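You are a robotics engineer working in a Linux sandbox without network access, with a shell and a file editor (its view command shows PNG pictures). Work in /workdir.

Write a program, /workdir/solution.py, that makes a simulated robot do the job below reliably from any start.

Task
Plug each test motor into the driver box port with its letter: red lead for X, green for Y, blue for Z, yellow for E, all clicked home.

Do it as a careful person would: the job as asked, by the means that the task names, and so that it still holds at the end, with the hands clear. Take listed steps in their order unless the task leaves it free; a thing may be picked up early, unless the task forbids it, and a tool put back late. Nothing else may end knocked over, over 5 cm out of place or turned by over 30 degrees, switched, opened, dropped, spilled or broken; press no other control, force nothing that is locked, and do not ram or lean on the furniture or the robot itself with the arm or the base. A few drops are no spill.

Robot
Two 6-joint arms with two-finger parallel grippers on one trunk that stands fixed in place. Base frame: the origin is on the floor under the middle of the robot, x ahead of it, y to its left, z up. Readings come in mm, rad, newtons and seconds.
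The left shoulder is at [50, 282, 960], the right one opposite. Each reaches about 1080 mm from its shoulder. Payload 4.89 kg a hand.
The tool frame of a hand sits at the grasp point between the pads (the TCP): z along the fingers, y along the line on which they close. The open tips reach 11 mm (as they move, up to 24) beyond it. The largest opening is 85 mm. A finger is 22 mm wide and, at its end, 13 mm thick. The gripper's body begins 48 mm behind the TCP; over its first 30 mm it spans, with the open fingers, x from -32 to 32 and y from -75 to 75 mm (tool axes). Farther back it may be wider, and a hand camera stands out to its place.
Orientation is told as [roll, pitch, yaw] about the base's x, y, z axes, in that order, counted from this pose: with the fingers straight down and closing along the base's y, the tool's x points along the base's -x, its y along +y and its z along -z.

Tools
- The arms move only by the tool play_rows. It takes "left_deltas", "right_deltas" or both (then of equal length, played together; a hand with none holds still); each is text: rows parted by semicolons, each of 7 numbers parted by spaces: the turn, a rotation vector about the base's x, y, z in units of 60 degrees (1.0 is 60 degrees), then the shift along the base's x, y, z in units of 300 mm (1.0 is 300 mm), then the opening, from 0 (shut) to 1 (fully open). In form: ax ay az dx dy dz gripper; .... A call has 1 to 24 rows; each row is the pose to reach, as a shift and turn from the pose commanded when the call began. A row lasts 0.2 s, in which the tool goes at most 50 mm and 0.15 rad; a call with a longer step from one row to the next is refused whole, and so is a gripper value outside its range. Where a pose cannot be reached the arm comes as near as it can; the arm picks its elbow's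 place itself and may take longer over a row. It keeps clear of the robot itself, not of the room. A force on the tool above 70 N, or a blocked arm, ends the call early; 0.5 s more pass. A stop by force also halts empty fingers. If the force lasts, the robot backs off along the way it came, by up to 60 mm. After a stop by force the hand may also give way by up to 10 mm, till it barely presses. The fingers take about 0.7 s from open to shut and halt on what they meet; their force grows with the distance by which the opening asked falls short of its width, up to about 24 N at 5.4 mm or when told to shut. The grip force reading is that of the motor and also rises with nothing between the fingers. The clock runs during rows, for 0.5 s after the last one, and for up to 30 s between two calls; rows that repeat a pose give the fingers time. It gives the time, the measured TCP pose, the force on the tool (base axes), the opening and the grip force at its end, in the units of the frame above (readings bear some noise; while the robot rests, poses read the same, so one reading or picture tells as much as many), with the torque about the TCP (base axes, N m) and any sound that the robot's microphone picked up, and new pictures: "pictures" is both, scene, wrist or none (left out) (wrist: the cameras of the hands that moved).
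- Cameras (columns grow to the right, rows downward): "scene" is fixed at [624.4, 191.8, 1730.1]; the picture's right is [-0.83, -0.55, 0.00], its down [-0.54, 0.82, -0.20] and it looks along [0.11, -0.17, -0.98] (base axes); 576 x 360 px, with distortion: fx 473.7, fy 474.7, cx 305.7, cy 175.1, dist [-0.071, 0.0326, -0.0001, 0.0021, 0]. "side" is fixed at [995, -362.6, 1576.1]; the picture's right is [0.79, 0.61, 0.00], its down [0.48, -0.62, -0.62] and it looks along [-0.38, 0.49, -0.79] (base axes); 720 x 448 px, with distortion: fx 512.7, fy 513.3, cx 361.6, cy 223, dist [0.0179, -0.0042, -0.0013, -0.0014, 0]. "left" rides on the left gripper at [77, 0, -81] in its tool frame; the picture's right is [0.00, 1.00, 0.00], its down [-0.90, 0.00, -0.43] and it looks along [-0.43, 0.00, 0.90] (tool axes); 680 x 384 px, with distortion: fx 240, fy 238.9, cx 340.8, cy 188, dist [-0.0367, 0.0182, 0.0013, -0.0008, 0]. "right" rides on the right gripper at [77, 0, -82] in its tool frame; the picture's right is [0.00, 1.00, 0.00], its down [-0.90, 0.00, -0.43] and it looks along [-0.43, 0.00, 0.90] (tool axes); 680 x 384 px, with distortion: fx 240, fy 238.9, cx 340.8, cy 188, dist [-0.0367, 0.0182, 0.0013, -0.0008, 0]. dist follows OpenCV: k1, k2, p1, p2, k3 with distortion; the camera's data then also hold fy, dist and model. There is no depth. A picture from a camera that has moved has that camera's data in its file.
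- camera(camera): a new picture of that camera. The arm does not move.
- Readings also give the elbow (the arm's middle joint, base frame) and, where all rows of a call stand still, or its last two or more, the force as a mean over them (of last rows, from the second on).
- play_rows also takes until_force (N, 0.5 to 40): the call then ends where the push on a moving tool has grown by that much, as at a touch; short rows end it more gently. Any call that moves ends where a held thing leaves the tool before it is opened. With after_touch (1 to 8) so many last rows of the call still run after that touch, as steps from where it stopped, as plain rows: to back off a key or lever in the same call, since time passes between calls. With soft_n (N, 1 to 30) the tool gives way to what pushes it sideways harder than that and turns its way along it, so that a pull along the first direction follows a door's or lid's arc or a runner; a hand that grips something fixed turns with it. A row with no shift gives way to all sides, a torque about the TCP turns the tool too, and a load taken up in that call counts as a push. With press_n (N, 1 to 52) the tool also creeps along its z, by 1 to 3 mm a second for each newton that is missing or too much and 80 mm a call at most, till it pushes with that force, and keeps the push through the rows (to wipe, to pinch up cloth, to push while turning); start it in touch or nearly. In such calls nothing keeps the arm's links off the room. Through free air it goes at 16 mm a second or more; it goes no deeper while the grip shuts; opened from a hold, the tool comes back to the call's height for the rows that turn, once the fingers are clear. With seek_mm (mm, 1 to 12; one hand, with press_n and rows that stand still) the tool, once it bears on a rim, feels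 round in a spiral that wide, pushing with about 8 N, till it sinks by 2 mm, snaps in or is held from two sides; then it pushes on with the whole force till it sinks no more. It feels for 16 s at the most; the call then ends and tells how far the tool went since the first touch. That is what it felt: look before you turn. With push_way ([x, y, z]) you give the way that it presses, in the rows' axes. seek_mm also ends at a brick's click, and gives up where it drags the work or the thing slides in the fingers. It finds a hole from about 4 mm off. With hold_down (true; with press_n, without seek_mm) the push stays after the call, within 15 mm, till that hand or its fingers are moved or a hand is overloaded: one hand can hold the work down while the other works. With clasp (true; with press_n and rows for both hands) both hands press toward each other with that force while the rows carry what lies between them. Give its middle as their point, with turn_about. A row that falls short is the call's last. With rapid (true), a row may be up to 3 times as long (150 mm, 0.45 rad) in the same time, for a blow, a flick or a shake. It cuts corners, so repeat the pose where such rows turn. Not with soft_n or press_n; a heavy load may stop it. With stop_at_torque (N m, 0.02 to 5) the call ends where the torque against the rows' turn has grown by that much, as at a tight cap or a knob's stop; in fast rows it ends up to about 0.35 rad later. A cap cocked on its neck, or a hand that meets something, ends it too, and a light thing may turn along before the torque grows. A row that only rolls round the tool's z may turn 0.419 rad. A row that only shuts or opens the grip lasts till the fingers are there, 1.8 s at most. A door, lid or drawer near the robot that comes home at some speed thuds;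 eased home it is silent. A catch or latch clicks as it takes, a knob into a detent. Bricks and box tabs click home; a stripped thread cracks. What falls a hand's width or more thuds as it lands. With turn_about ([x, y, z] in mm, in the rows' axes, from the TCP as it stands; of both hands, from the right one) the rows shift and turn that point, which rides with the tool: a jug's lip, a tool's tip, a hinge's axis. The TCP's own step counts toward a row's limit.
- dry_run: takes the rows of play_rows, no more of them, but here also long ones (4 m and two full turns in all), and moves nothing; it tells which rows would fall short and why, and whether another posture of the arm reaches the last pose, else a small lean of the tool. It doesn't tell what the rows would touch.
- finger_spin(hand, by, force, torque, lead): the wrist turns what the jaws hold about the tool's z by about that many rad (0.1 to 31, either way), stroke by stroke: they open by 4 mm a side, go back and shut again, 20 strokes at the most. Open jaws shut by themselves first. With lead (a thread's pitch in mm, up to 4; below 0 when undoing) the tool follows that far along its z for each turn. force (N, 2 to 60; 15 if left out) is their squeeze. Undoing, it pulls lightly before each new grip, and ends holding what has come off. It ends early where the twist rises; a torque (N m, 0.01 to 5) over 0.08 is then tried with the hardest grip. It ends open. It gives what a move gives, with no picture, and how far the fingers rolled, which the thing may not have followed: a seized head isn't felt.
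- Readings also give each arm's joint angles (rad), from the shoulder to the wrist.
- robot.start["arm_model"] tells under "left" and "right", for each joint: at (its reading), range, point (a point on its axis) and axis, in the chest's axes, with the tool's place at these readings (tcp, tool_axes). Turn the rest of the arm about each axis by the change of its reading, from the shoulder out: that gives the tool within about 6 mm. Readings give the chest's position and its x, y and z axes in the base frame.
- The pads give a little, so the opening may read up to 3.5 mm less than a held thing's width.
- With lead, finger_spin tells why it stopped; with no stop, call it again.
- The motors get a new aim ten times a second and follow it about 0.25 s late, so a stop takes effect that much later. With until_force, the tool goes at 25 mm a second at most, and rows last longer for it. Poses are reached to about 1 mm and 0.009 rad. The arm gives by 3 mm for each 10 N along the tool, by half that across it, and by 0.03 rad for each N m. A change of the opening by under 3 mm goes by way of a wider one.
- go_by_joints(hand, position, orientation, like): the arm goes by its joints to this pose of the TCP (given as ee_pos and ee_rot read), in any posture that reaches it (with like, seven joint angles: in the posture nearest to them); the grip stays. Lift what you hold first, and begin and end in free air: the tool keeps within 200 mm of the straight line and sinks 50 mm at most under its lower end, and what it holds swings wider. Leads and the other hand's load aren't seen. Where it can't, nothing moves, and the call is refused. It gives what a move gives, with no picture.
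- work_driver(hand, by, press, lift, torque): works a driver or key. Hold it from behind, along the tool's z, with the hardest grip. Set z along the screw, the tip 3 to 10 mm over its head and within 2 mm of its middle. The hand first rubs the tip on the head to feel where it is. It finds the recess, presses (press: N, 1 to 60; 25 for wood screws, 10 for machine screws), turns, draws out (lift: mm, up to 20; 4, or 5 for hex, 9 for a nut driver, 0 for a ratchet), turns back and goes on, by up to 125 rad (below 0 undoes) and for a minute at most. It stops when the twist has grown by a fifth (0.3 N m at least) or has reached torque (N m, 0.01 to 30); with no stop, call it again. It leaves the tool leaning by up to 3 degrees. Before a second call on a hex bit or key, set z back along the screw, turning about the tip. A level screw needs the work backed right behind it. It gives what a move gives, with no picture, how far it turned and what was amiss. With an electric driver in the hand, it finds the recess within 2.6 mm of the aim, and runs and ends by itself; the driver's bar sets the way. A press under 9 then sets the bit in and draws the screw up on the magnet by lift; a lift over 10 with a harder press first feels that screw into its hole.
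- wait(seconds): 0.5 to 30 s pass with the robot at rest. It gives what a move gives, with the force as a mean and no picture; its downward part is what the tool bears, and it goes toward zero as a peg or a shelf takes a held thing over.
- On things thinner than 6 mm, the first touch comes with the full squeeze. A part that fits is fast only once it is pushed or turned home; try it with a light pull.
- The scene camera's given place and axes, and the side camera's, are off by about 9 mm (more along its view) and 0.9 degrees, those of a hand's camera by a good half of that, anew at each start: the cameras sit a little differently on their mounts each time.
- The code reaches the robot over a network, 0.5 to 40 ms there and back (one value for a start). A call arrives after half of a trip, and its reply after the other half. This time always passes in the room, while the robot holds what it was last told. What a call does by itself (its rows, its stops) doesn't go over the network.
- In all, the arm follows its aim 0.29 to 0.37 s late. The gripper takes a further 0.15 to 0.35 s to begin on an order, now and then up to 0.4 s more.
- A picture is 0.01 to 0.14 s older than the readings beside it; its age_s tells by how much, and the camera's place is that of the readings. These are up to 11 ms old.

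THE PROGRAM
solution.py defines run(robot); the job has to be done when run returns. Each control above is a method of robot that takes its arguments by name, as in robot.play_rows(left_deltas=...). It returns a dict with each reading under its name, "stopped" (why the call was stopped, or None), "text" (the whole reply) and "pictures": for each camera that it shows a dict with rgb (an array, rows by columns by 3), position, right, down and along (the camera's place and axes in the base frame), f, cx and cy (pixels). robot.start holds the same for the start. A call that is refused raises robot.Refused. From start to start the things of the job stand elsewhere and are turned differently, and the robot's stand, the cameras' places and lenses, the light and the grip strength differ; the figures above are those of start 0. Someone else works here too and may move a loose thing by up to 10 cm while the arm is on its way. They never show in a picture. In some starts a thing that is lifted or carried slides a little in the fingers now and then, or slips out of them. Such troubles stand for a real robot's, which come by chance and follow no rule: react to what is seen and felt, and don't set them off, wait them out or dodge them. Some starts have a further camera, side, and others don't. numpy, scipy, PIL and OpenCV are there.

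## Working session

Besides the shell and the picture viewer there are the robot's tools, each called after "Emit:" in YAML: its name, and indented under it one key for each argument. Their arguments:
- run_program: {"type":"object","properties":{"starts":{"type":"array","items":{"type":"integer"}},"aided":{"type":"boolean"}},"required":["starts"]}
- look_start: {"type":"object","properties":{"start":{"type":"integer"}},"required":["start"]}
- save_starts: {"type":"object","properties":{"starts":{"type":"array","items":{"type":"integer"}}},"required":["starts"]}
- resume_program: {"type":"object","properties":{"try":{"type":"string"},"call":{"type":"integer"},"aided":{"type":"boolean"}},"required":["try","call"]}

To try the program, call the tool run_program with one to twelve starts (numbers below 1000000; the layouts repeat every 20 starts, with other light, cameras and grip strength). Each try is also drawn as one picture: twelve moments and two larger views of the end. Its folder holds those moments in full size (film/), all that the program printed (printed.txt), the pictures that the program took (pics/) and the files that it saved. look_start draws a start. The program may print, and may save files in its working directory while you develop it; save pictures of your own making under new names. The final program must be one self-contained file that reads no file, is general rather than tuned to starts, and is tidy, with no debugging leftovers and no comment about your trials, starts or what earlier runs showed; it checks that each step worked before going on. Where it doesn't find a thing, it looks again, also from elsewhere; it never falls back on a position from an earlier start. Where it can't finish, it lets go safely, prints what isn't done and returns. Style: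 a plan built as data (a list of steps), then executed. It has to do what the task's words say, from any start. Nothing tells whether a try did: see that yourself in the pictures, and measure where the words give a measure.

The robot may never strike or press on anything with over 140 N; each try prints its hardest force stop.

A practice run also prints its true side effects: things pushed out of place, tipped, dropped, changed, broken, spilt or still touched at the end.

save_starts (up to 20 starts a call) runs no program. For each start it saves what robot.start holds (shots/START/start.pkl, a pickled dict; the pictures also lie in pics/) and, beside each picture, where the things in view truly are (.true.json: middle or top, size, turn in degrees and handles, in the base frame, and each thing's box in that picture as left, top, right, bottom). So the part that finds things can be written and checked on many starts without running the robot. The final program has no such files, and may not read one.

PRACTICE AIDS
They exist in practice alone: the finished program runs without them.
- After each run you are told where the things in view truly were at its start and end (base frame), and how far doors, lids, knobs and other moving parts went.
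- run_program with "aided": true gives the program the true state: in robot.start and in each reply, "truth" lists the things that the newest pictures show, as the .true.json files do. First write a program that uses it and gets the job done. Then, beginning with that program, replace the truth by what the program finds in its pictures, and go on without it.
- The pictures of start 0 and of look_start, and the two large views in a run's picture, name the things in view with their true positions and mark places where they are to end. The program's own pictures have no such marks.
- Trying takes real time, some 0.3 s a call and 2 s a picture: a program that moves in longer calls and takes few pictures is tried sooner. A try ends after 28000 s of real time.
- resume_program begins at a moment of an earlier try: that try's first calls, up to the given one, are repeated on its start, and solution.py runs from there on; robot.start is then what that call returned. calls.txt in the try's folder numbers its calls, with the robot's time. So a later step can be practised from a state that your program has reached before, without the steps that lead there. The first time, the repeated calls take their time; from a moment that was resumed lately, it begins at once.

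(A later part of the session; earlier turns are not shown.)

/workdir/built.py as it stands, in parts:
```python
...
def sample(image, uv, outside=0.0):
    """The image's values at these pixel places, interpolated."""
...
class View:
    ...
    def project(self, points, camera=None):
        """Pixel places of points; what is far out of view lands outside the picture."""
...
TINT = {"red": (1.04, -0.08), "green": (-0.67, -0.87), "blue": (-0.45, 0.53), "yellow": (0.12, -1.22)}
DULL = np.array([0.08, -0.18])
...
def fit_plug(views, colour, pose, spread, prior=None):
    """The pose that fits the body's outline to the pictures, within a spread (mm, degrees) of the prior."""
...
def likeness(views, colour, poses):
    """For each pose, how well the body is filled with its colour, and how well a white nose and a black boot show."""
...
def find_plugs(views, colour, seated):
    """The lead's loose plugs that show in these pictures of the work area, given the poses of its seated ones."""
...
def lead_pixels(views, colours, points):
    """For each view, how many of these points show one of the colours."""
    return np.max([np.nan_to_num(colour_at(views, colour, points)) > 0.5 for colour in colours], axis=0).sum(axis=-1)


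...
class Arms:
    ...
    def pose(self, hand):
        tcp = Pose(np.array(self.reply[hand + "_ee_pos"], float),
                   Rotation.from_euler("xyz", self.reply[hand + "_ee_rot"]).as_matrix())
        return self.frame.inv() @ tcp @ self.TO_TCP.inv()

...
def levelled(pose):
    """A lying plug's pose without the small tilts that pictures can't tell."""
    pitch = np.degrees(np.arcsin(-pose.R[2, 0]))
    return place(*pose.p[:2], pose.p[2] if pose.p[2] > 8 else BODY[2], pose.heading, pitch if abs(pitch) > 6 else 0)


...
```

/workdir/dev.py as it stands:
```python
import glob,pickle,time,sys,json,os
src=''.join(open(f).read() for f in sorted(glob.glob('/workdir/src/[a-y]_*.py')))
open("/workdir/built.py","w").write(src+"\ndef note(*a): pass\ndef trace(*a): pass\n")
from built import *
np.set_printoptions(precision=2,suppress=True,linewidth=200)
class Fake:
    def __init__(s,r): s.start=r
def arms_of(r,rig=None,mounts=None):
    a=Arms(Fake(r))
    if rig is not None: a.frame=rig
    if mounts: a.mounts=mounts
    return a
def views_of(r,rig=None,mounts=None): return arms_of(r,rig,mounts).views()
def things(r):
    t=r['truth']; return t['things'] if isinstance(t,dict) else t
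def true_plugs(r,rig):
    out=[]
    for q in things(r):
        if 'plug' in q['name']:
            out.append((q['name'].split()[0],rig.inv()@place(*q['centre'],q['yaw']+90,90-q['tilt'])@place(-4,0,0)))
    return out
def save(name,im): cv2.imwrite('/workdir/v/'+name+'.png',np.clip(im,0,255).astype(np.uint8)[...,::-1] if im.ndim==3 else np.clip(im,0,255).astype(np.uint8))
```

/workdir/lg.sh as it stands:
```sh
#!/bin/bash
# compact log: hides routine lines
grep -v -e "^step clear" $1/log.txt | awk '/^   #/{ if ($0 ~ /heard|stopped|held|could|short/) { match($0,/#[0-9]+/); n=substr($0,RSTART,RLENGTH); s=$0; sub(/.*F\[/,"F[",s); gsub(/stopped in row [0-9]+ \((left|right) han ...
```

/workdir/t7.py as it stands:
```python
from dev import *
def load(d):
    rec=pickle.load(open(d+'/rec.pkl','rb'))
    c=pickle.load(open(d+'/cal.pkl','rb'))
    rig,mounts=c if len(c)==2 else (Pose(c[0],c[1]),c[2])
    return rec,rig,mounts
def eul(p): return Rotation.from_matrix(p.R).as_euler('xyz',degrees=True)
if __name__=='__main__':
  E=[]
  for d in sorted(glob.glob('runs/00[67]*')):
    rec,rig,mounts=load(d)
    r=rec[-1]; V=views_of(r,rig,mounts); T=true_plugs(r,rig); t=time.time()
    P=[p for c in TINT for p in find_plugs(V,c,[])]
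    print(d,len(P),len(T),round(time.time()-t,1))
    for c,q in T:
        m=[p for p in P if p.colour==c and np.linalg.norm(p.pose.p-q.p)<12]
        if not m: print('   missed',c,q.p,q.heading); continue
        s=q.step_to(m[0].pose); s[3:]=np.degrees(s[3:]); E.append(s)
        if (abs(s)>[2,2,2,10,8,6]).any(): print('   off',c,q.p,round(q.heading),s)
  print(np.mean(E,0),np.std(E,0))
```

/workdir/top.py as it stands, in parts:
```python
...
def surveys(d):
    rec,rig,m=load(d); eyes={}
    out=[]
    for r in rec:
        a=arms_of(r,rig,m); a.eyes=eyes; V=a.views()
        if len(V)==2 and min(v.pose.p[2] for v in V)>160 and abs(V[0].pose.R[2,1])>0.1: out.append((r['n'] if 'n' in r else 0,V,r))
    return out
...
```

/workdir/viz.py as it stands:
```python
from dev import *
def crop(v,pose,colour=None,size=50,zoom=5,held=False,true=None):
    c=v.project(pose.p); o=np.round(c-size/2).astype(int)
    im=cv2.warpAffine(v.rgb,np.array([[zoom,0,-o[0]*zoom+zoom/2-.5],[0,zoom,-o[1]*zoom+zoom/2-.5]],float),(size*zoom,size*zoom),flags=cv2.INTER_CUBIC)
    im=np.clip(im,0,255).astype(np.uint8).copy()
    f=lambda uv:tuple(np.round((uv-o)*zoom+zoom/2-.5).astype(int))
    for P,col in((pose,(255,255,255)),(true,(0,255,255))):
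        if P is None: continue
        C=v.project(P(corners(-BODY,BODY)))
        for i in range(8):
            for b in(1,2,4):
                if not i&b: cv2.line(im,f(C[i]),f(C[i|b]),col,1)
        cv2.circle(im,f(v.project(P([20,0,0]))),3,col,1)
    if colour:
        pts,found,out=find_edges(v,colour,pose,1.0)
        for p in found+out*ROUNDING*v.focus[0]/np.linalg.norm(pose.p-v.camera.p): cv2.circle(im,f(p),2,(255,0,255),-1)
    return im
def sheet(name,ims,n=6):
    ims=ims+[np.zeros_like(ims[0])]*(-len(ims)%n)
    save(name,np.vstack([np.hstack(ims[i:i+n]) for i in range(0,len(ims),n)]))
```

View /workdir/v/a.png

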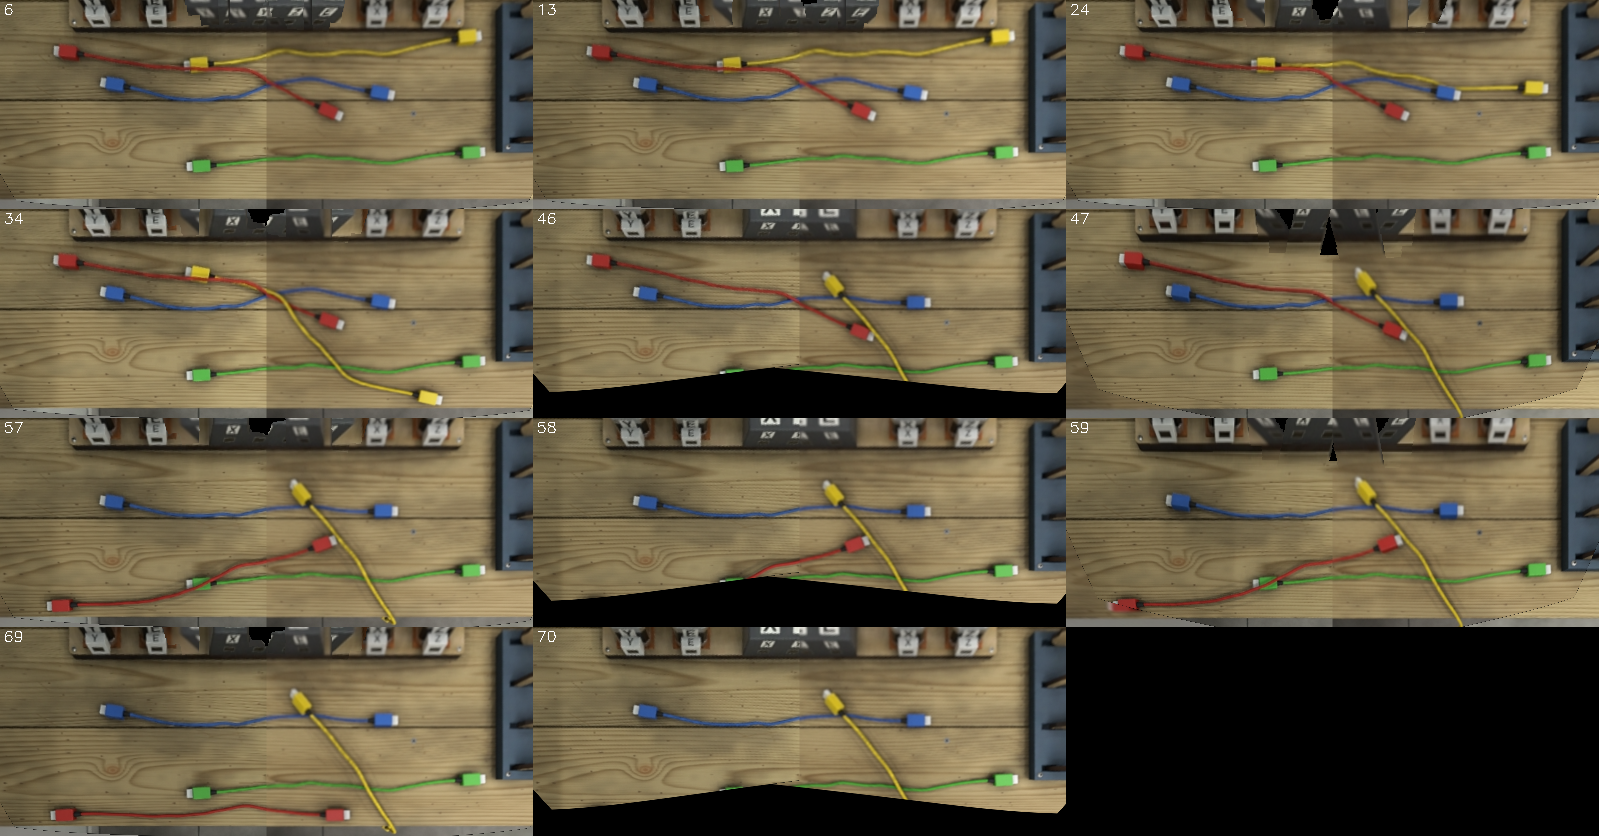

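```bash
cd /workdir && for p in 81:120 86:66 90:89 99:89; do s=${p%:*}; n=${p#*:}; echo "== $s"; grep -B8 -A3 -E "^   #$n " runs/010_start$s/log.txt | cut -c1-170 | grep -v "pictures"; done; for s in 80 95; do ./lg.sh runs/010_start$s | grep -E "^survey|^to |^step p" | cut -c1-190; done
```

```text
== 81
 closer red (-171.0 96.7 9.5|67 1 0) -> (-172.2 94.8 9.0|68 2 1) true (-170.7 97.2 5.8|66 2 0) 0.97 1.00
 sides ('left', '(-172.7 93.4 7.3|68 -12 0)', 27.0, 1.04, None)
   #116 283.2 l(-172.6 92.9 29.3|68 -12 -0) off [ 0.1 -0.6  0. ] F[0. 0. 0.] o27.2   
   #117 285.9 l(-172.0 93.8 8.2|68 -12 -0) off [0.7 0.3 0.9] F[-0.7  0.6  1. ] o27.2 {'until_force': 4.0}  
   #118 287.4 l(-172.5 93.8 8.1|68 -12 0) off [-0.5  0.  -0.1] F[-0.8  0.3  1.7] o16.1   
 in hand red (-172.1 94.8 9.1|68 -0 0) -> (-171.9 95.1 8.3|68 3 0) true (-171.6 96.2 5.8|67 2 -0) rel (1.4 0.0 -0.2|-0 15 0)
   #120 290.3 l(-181.5 79.0 55.0|49 -13 -0) off [-153.    22.    29.6] F[0.  0.  0.4] o0.0  stopped in row 8 (left hand): the held thing left the tool; the commanded pose
   #121 292.2 l(-181.6 79.1 55.2|50 -13 -1) off [-0.1  0.1  0.2] F[0.2 0.1 0.1] o22.5   
   #122 293.4 l(-192.2 78.8 119.3|50 -13 -1) off [-0.6 -0.3 -0.9] F[ 0.6 -0.1  0.4] o22.5   
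== 86
 closer red (-15.1 -126.1 4.9|-80 -2 1) -> (-15.6 -125.4 6.0|-79 -1 -0) true (-16.2 -126.0 5.1|-79 0 0) 1.00 1.00
 ends ('right', '(-21.5 -126.5 9.3|11 0 0)', 32.0, 1.69, None)
   #62 156.4 r(-22.4 -127.2 29.5|11 0 0) off [-0.9 -0.7 -1.8] F[0.  0.  0.3] o32.1   
   #63 157.5 r(-22.0 -126.5 31.2|11 0 0) off [-0.2  0.2  0.4] F[-0.1 -1.   0. ] o32.1   
   #64 160.4 r(-21.2 -126.8 7.2|11 0 0) off [ 0.3 -0.3 -0.1] F[ 0.7  0.4 -0.2] o32.1 {'until_force': 5.0}  
   #65 161.9 r(-21.1 -126.8 7.9|11 0 0) off [0.1 0.  0.7] F[ 0.1 -0.5  1. ] o24.0   
to [ -70.1 -126.1    6. ]
   #66 163.9 r(-69.4 -124.1 22.9|10 -0 0) off [6.2 3.4 1. ] F[0.2 1.4 0.4] o0.0  stopped in row 8 (right hand): the held thing left the tool; the commanded pose is now th
   #67 166.1 r(-69.0 -124.0 22.1|10 -0 0) off [ 0.4  0.1 -0.8] F[ 0.   0.2 -0. ] o32.9   
   #68 167.4 r(-79.8 -123.4 87.6|10 -0 0) off [-0.8  0.6  0.5] F[-0.9  0.2  0. ] o32.9   
   #69 169.7 l(-106.5 98.7 199.8|0 0 -10) off [-1.5 -1.3 -0.2] F[ 0.2 -0.6 -0.1] o32.7 r(-104.4 -100.4 200.5|0 0 10) off [ 0.6 -0.4  0.5] F[-0.1  0.5  0.3] o32.9 {'pictur
== 90
 ends ('right', '(-12.5 -251.4 9.3|1 0 0)', 32.0, 2.62, None)
   #83 203.8 r(-11.7 -250.9 30.0|1 0 -0) off [ 0.9  0.5 -1.3] F[-0.1  0.2 -0.1] o32.4   
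   #84 204.8 r(-12.5 -251.1 30.1|1 0 -0) off [-0.2  0.1 -0.8] F[-0.1 -0.5  0.1] o32.4   
   #85 205.9 r(-11.5 -250.4 31.6|1 0 0) off [1.  0.9 0.7] F[ 0.5  0.1 -0.5] o32.4   
   #86 207.0 r(-12.6 -251.4 31.7|1 -0 0) off [-0.3 -0.2  0.3] F[ 0.4  0.2 -0.1] o32.4   
   #87 209.8 r(-12.5 -250.4 8.2|1 0 -0) off [-0.   1.   0.9] F[ 0.5 -0.1  0.8] o32.4 {'until_force': 5.0}  
   #88 211.3 r(-12.2 -250.5 8.9|1 0 -0) off [ 0.3 -0.1  0.7] F[-0.6 -0.   1.5] o24.1   
to [ -76.6 -251.     6. ]
   #89 213.5 r(-82.2 -250.0 22.7|2 0 -0) off [ 0.   0.3 -0.2] F[-0.1 -0.4  0. ] o0.0  stopped in row 8 (right hand): the held thing left the tool; the commanded pose is n
   #90 215.4 r(-82.2 -250.0 22.8|2 0 -0) off [0.  0.  0.1] F[-0.1  0.  -0. ] o33.0   
   #91 216.7 r(-91.7 -249.0 88.1|2 0 -0) off [0.5 1.  0.3] F[ 0.4 -1.  -0.1] o33.0   
   #92 218.9 l(-104.3 100.5 199.9|0 0 -10) off [ 0.7  0.5 -0.1] F[ 0.2 -0.8  0.1] o22.0 r(-105.8 -98.7 198.3|-0 0 10) off [-0.8  1.3 -1.7] F[-0.1  0.4  0.3] o33.0 {'pictu
== 99
   #84 220.0 l(-189.7 294.9 229.4|0 0 -0) off [ 0.3 -0.1 -0.6] F[-0.2  0.2 -0.7] o22.2 r(-80.5 -169.6 54.0|-79 -20 0) off [-0.4  0.5  0.7] F[0.1 0.3 0. ] o27.2   
 closer blue (-79.9 -171.5 6.1|-79 -4 -0) -> (-80.2 -170.5 6.0|-78 0 -0) true (-79.7 -171.4 5.2|-78 0 0) 0.98 1.00
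 sides ('right', '(-80.5 -169.0 5.3|-78 -20 -0)', 27.0, 0.1, None)
   #86 222.3 r(-81.3 -168.9 26.9|-78 -20 -0) off [-0.8  0.1 -0.3] F[-0.7  0.2  0.6] o27.2   
   #87 225.0 r(-79.1 -168.8 5.5|-77 -20 -0) off [1.5 0.2 0.3] F[ 0.8 -0.3 -0.1] o27.2 {'until_force': 4.0}  
   #88 226.3 r(-79.1 -168.7 5.6|-77 -20 -0) off [0.  0.1 0.1] F[0.1 0.1 0.2] o15.9   
to [-202.  -199.8    6. ]
   #89 228.5 r(-139.5 -170.7 80.9|-85 -20 0) off [60.9 27.6 61.3] F[ 0.1 -0.4  1.6] o0.0  stopped in row 9 (right hand): the held thing left the tool; the commanded pose 
   #90 230.4 r(-138.5 -170.0 80.7|-85 -20 0) off [ 1.   0.7 -0.2] F[-0.  -0.  -0.1] o22.0   
   #91 231.7 r(-148.5 -170.9 144.9|-85 -20 0) off [-0.  -0.8 -0.8] F[-0.7 -0.1 -0.5] o22.0   
survey  r(-162 -107 6|-105) r(-63 251 7|75) g(-179 144 7|87) g(-194 -228 6|-90) b(-13 -117 7|-93) b(-24 247 7|80) y(-8 206 6|89) y(-32 -162 5|-88) ['b<y']
step park red None
to [-214.  267.    6.]
survey  r(-163 -101 6|-80) r(-216 268 6|96) g(-179 144 7|89) g(-194 -229 5|-90) b(-12 -117 6|-94) b(-23 248 6|79) y(-7 206 5|89) y(-32 -163 5|-89) ['b<y', 'g<r']
step park yellow None
survey  r(-164 -101 6|-79) r(-216 269 6|102) g(-179 144 6|87) g(-194 -229 5|-95) b(-13 -117 6|-93) b(-24 247 7|79) y(-7 206 6|90) y(-32 -162 5|-87) ['b<y', 'g<r']
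to [ -71.9 -162.4    6. ]
survey  r(-164 -101 6|-80) r(-216 268 6|96) g(-179 144 7|87) g(-194 -229 6|-90) b(-13 -117 7|-93) b(-24 248 7|79) y(-8 201 6|78) y(-72 -163 5|-90) ['b<y', 'g<r']
to [-214.  -111.3    6. ]
survey  r(-163 -101 6|-80) r(-216 268 6|96) g(-179 144 6|90) g(-194 -230 5|-90) b(-12 -118 6|-94) b(-23 248 6|79) y(-16 192 7|50) y(-215 -112 7|-106) ['b<y', 'g<r', 'g<y', 'r<g', 'r<y']
to [-178.   263.7    6. ]
survey  r(-164 -101 6|-81) r(-216 268 6|96) g(-194 -229 5|-96) g(-179 143 7|92) b(-13 -117 7|-92) b(-24 248 7|79) y(-179 264 6|90) y(-215 -106 7|-95) ['g<r', 'r<y']
to [ -67.7 -117.4    6. ]
survey  r(-164 -101 7|-80) r(-216 268 7|96) g(-194 -229 7|-90) g(-179 143 7|90) b(-25 251 7|84) b(-68 -118 7|-92) y(-179 263 7|82) y(-215 -106 8|-97) ['g<r', 'r<y']
step plug blue port Z
survey  r(-164 -101 6|-80) r(-216 268 6|102) g(-194 -229 6|-96) g(-179 143 7|91) b(-25 251 7|85) b(-68 -118 6|-92) y(-179 264 7|83) y(-215 -106 7|-96) ['g<r', 'r<y']
to [-80.1 251.4   6. ]
survey  r(-164 -101 6|-81) r(-216 268 6|102) g(-194 -229 7|-93) g(-179 143 10|89) b(-68 -118 7|-88) b(-79 252 7|86) y(-179 264 6|82) y(-215 -106 8|-96) []
survey pZ r(-164 -101 6|-80) r(-216 268 6|96) g(-194 -229 5|-96) g(-179 143 7|91) b(-60 -146 7|-21) y(-179 264 6|82) y(-215 -106 7|-96) ['g<b', 'g<r', 'r<b', 'r<y']
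step plug blue motor Z
survey pZmZ r(-166 -101 6|-83) r(-216 268 6|99) g(-194 -229 6|-96) g(-179 143 7|90) y(-179 264 6|83) y(-215 -106 8|-96) ['g<r', 'r<y']
step plug yellow motor E
survey pZmEmZ r(-166 -101 6|-83) r(-216 269 6|96) g(-178 144 6|90) g(-194 -229 5|-97) y(-222 -98 6|-90) ['g<r', 'g<y', 'r<y']
step plug yellow port E
survey pZpEmEmZ r(-166 -101 6|-83) r(-216 268 6|102) g(-179 144 7|89) g(-194 -229 6|-91) ['g<r']
step plug red port X
survey pXpZpEmEmZ r(-167 -121 6|-48) g(-178 144 6|86) g(-194 -229 5|-95) ['g<r']
step plug red motor X
survey pXpZpEmEmXmZ g(-179 143 7|87) g(-194 -229 6|-96) []
step plug green port Y
survey pXpYpZpEmEmXmZ g(-195 194 6|54) []
step plug green motor Y
survey pXpYpZpEmYmEmXmZ []
survey  r(-106 272 5|92) r(-108 -100 6|-95) g(-8 75 7|82) g(-84 -288 6|-103) b(-88 -232 6|-88) b(-125 138 7|101) y(-26 -230 6|-93) y(-32 142 6|81) ['b<r', 'g<y']
step park red None
to [-214.  -98.    6.]
survey  r(-112 258 7|71) r(-215 -98 7|-92) g(-8 75 7|82) g(-84 -288 7|-103) b(-88 -232 7|-88) b(-126 138 7|101) y(-26 -230 7|-93) y(-33 142 6|82) ['g<y']
to [-214.   280.2    6. ]
survey  r(-214 282 5|87) r(-216 -92 6|-89) g(-8 75 6|83) g(-85 -288 6|-103) b(-89 -233 6|-88) b(-126 138 6|100) y(-26 -231 5|-93) y(-32 142 5|82) ['g<y']
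step park blue None
to [-202.  -232.8    6. ]
survey  r(-214 281 5|88) r(-215 -92 6|-89) g(-8 75 6|82) g(-84 -288 6|-104) b(-127 131 6|78) b(-199 -234 7|-89) y(-26 -230 6|-92) y(-32 142 5|81) ['g<y']
to [-190.  144.    6.]
survey  r(-214 281 6|87) r(-215 -92 6|-89) g(-8 74 7|82) g(-84 -288 7|-104) b(-189 144 7|88) b(-199 -228 6|-89) y(-26 -230 7|-93) y(-32 142 6|82) ['g<y']
step park yellow None
to [-167.  220.    6.]
survey  r(-214 281 5|87) r(-215 -92 6|-89) g(-8 75 6|80) g(-84 -287 7|-101) b(-189 144 6|87) b(-199 -228 6|-89) y(-45 -127 6|-61) y(-168 221 5|95) ['g<y']
to [-167.  -156.9    6. ]
survey  r(-214 281 5|87) r(-215 -92 6|-89) g(-8 75 6|80) g(-84 -287 7|-101) b(-189 144 6|87) b(-199 -228 7|-89) y(-167 -158 6|-90) y(-169 215 5|91) []
to [-77.8  75.4   6. ]
survey  r(-214 281 5|87) r(-215 -92 6|-88) g(-79 77 6|81) g(-85 -295 6|-97) b(-189 144 6|87) b(-199 -228 6|-89) y(-169 215 5|92) y(-167 -158 5|-88) []
step plug green port Y
survey pY r(-214 281 5|87) r(-215 -92 6|-88) g(-79 155 6|8) b(-189 144 6|87) b(-199 -228 6|-95) y(-167 -158 6|-90) y(-169 215 5|92) ['y<g']
step plug green motor Y
survey pYmY r(-214 281 5|87) r(-215 -92 6|-89) b(-190 144 6|84) b(-199 -228 6|-89) y(-169 215 5|92) y(-167 -159 5|-91) []
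step plug yellow port E
survey pYpEmY r(-214 281 5|87) r(-215 -92 6|-88) b(-191 144 6|83) b(-199 -228 7|-89) y(-168 200 5|74) []
step plug yellow motor E
survey pYpEmYmE r(-214 281 5|87) r(-215 -92 6|-89) b(-191 144 6|85) b(-199 -228 6|-89) []
step plug blue port Z
survey pYpZpEmYmE r(-214 281 6|87) r(-224 -92 6|-91) b(-199 -245 7|-74) []
step plug blue motor Z
survey pYpZpEmYmEmZ r(-214 280 5|87) r(-224 -92 6|-92) []
step plug red port X
survey pXpYpZpEmYmEmZ r(-224 -121 6|-69) []
step plug red motor X
survey pXpYpZpEmYmEmXmZ []
```

```bash
cd /workdir && cat > t20.py <<'E'
from top import *
from viz import crop, sheet
ims=[];seen=set()
for d in sorted(glob.glob('runs/010_*')+glob.glob('runs/009_*')):
    for n,V,r in surveys(d)[1:9]:
        rig=load(d)[1] if n<8 else rig
        T=true_plugs(r,rig)
        for c,q in T:
            if q.p[2]>15 or q.p[2]<0: continue
            key=(int(d.split('start')[1])%20,c,round(q.p[0]/8),round(q.p[1]/8))
            if key in seen: continue
            L=levelled(q)
            def f(outer,h=8,ln=(-11,9)):
                strips = np.mgrid[ln[0]:ln[1]+1:2.0, 0:outer + 1:1.5, h:h+1].reshape(3, -1).T
                pts=L(np.vstack([strips, strips * [1, -1, 1]]))
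                return lead_pixels(V,[o for o in TINT if o!=c],pts)
            a,b=f(4),f(7)
            if b.min()>=2:
                seen.add(key)
                v=V[0] if q.p[1]>0 else V[1]
                im=crop(v,q,size=44,zoom=4); cv2.putText(im,f"{d[-2:]}/{n} {a.min()} {b.min()}",(2,12),0,0.45,(255,255,255),1); ims.append(im)
print(len(ims)); sheet('a',ims[:54],9)
E
python t20.py
```

```text
19
```

View /workdir/v/a.png

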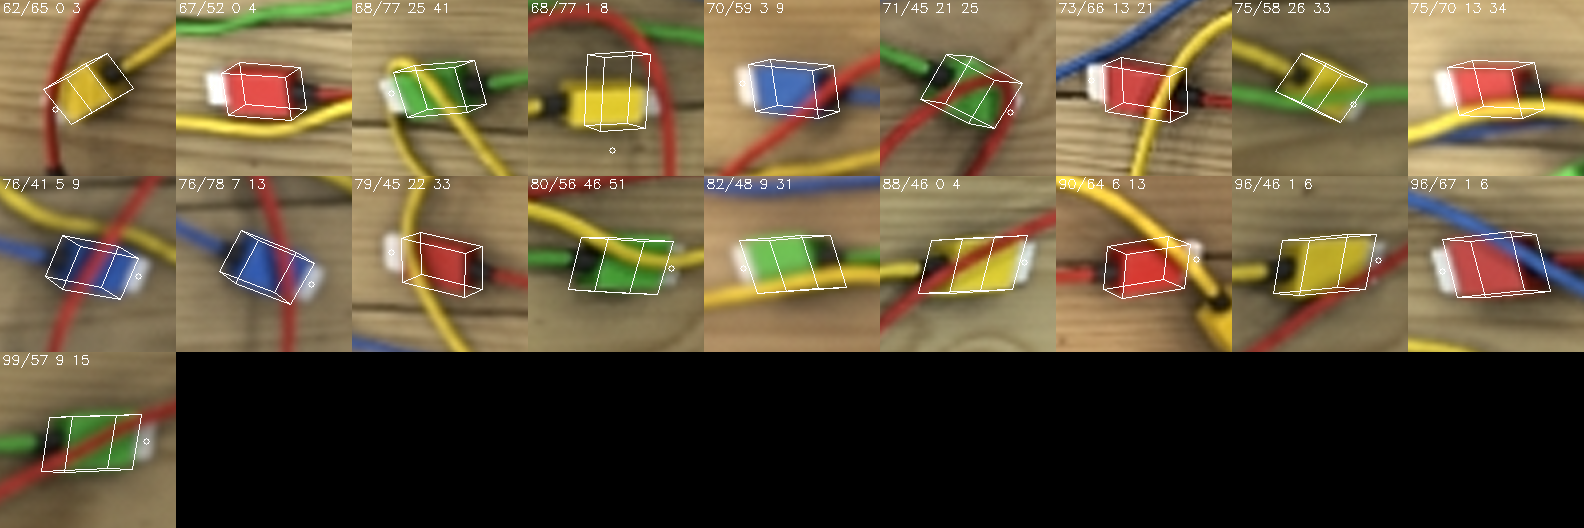

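```bash
cd /workdir && cat > t20.py <<'E'
from top import *
from viz import crop, sheet
out=[];seen=set()
TOP=np.mgrid[-10:11:2.0,-6:6.1:1.5,6.5:7].reshape(3,-1).T
for d in sorted(glob.glob('runs/010_*')+glob.glob('runs/009_*')):
    rig=load(d)[1]
    for n,V,r in surveys(d)[1:9]:
        T=true_plugs(r,rig)
        for c,q in T:
            if q.p[2]>15 or q.p[2]<0: continue
            key=(int(d.split('start')[1]),c,round(q.p[0]/8),round(q.p[1]/8))
            if key in seen: continue
            seen.add(key)
            L=levelled(fit_plug(V,c,q,(6,6,4,3,4,20)))
            k=[]
            for v in V:
                uv=v.project(L(TOP))
                if sample(v.open,uv).mean()<0.6: continue
                lg=np.log(sample(v.rgb,uv)+10); t=lg[:,::2]-lg[:,1:2]; t=t-np.median(t,0)
                best=0
                for o in TINT:
                    if o==c: continue
                    aim=np.subtract(TINT[o],TINT[c]); s=t@aim/(aim@aim)
                    # toward the other lead, and nearer to it than to dull
                    dl=DULL-TINT[c]; sd=t@dl/(dl@dl)
                    res=np.linalg.norm(t-s[:,None]*aim,axis=1); resd=np.linalg.norm(t-sd[:,None]*dl,axis=1)
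                    best=max(best,((s>0.3)&(res<resd)).sum())
                k.append(best)
            if k and min(k)>=2:
                v=V[0] if q.p[1]>0 else V[1]
                im=crop(v,L,size=44,zoom=4); cv2.putText(im,f"{d[-2:]}/{n} {k}".replace('np.int64',''),(2,12),0,0.45,(255,255,255),1); out.append((min(k),im))
out.sort(key=lambda o:-o[0])
print(len(seen),len(out),[int(o[0]) for o in out]); sheet('a',[o[1] for o in out][:45],9)
E
python t20.py
```

```text
406 7 [28, 26, 21, 15, 6, 3, 2]
```

View /workdir/v/a.png

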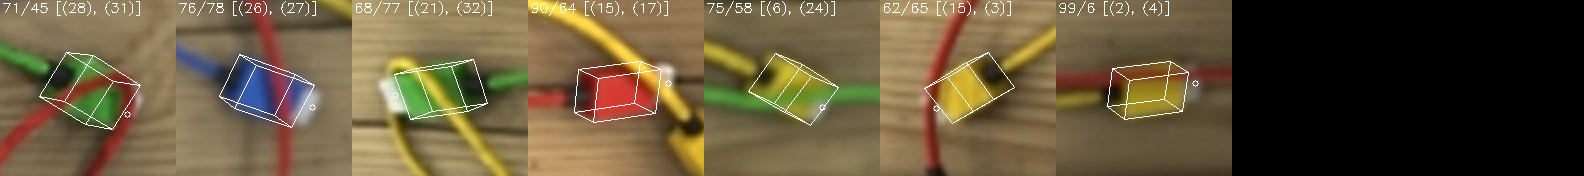

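```bash
cd /workdir && cat > t21.py <<'E'
from top import *
from viz import crop, sheet
rec,rig,m=load('runs/013_start87')
r=rec[0]; V=views_of(r,rig,m)
P=find_plugs(V,'yellow',[])
T=[q for c,q in true_plugs(r,rig) if c=='yellow']
for p in P: print(p.pose.p,p.pose.heading,likeness(V,'yellow',[p.pose]))
for q in T: print(q.p,q.heading,likeness(V,'yellow',[q]))
p=max(P,key=lambda p:p.pose.p[1]); q=max(T,key=lambda q:q.p[1])
sheet('a',[crop(v,p.pose,size=70,zoom=5,true=q) for v in V],2)
E
python t21.py
```

```text
[   4.27 -290.55   11.93] -93.68281899527746 (array([0.99], dtype=float32), array([1.], dtype=float32))
[-31.62  71.23   6.26] 179.70397880035068 (array([0.76], dtype=float32), array([0.5], dtype=float32))
[-27.7   69.41   6.37] 91.90372346230558 (array([0.98], dtype=float32), array([0.8], dtype=float32))
[   5.15 -290.87    9.2 ] -99.09627653769444 (array([1.], dtype=float32), array([1.], dtype=float32))
```

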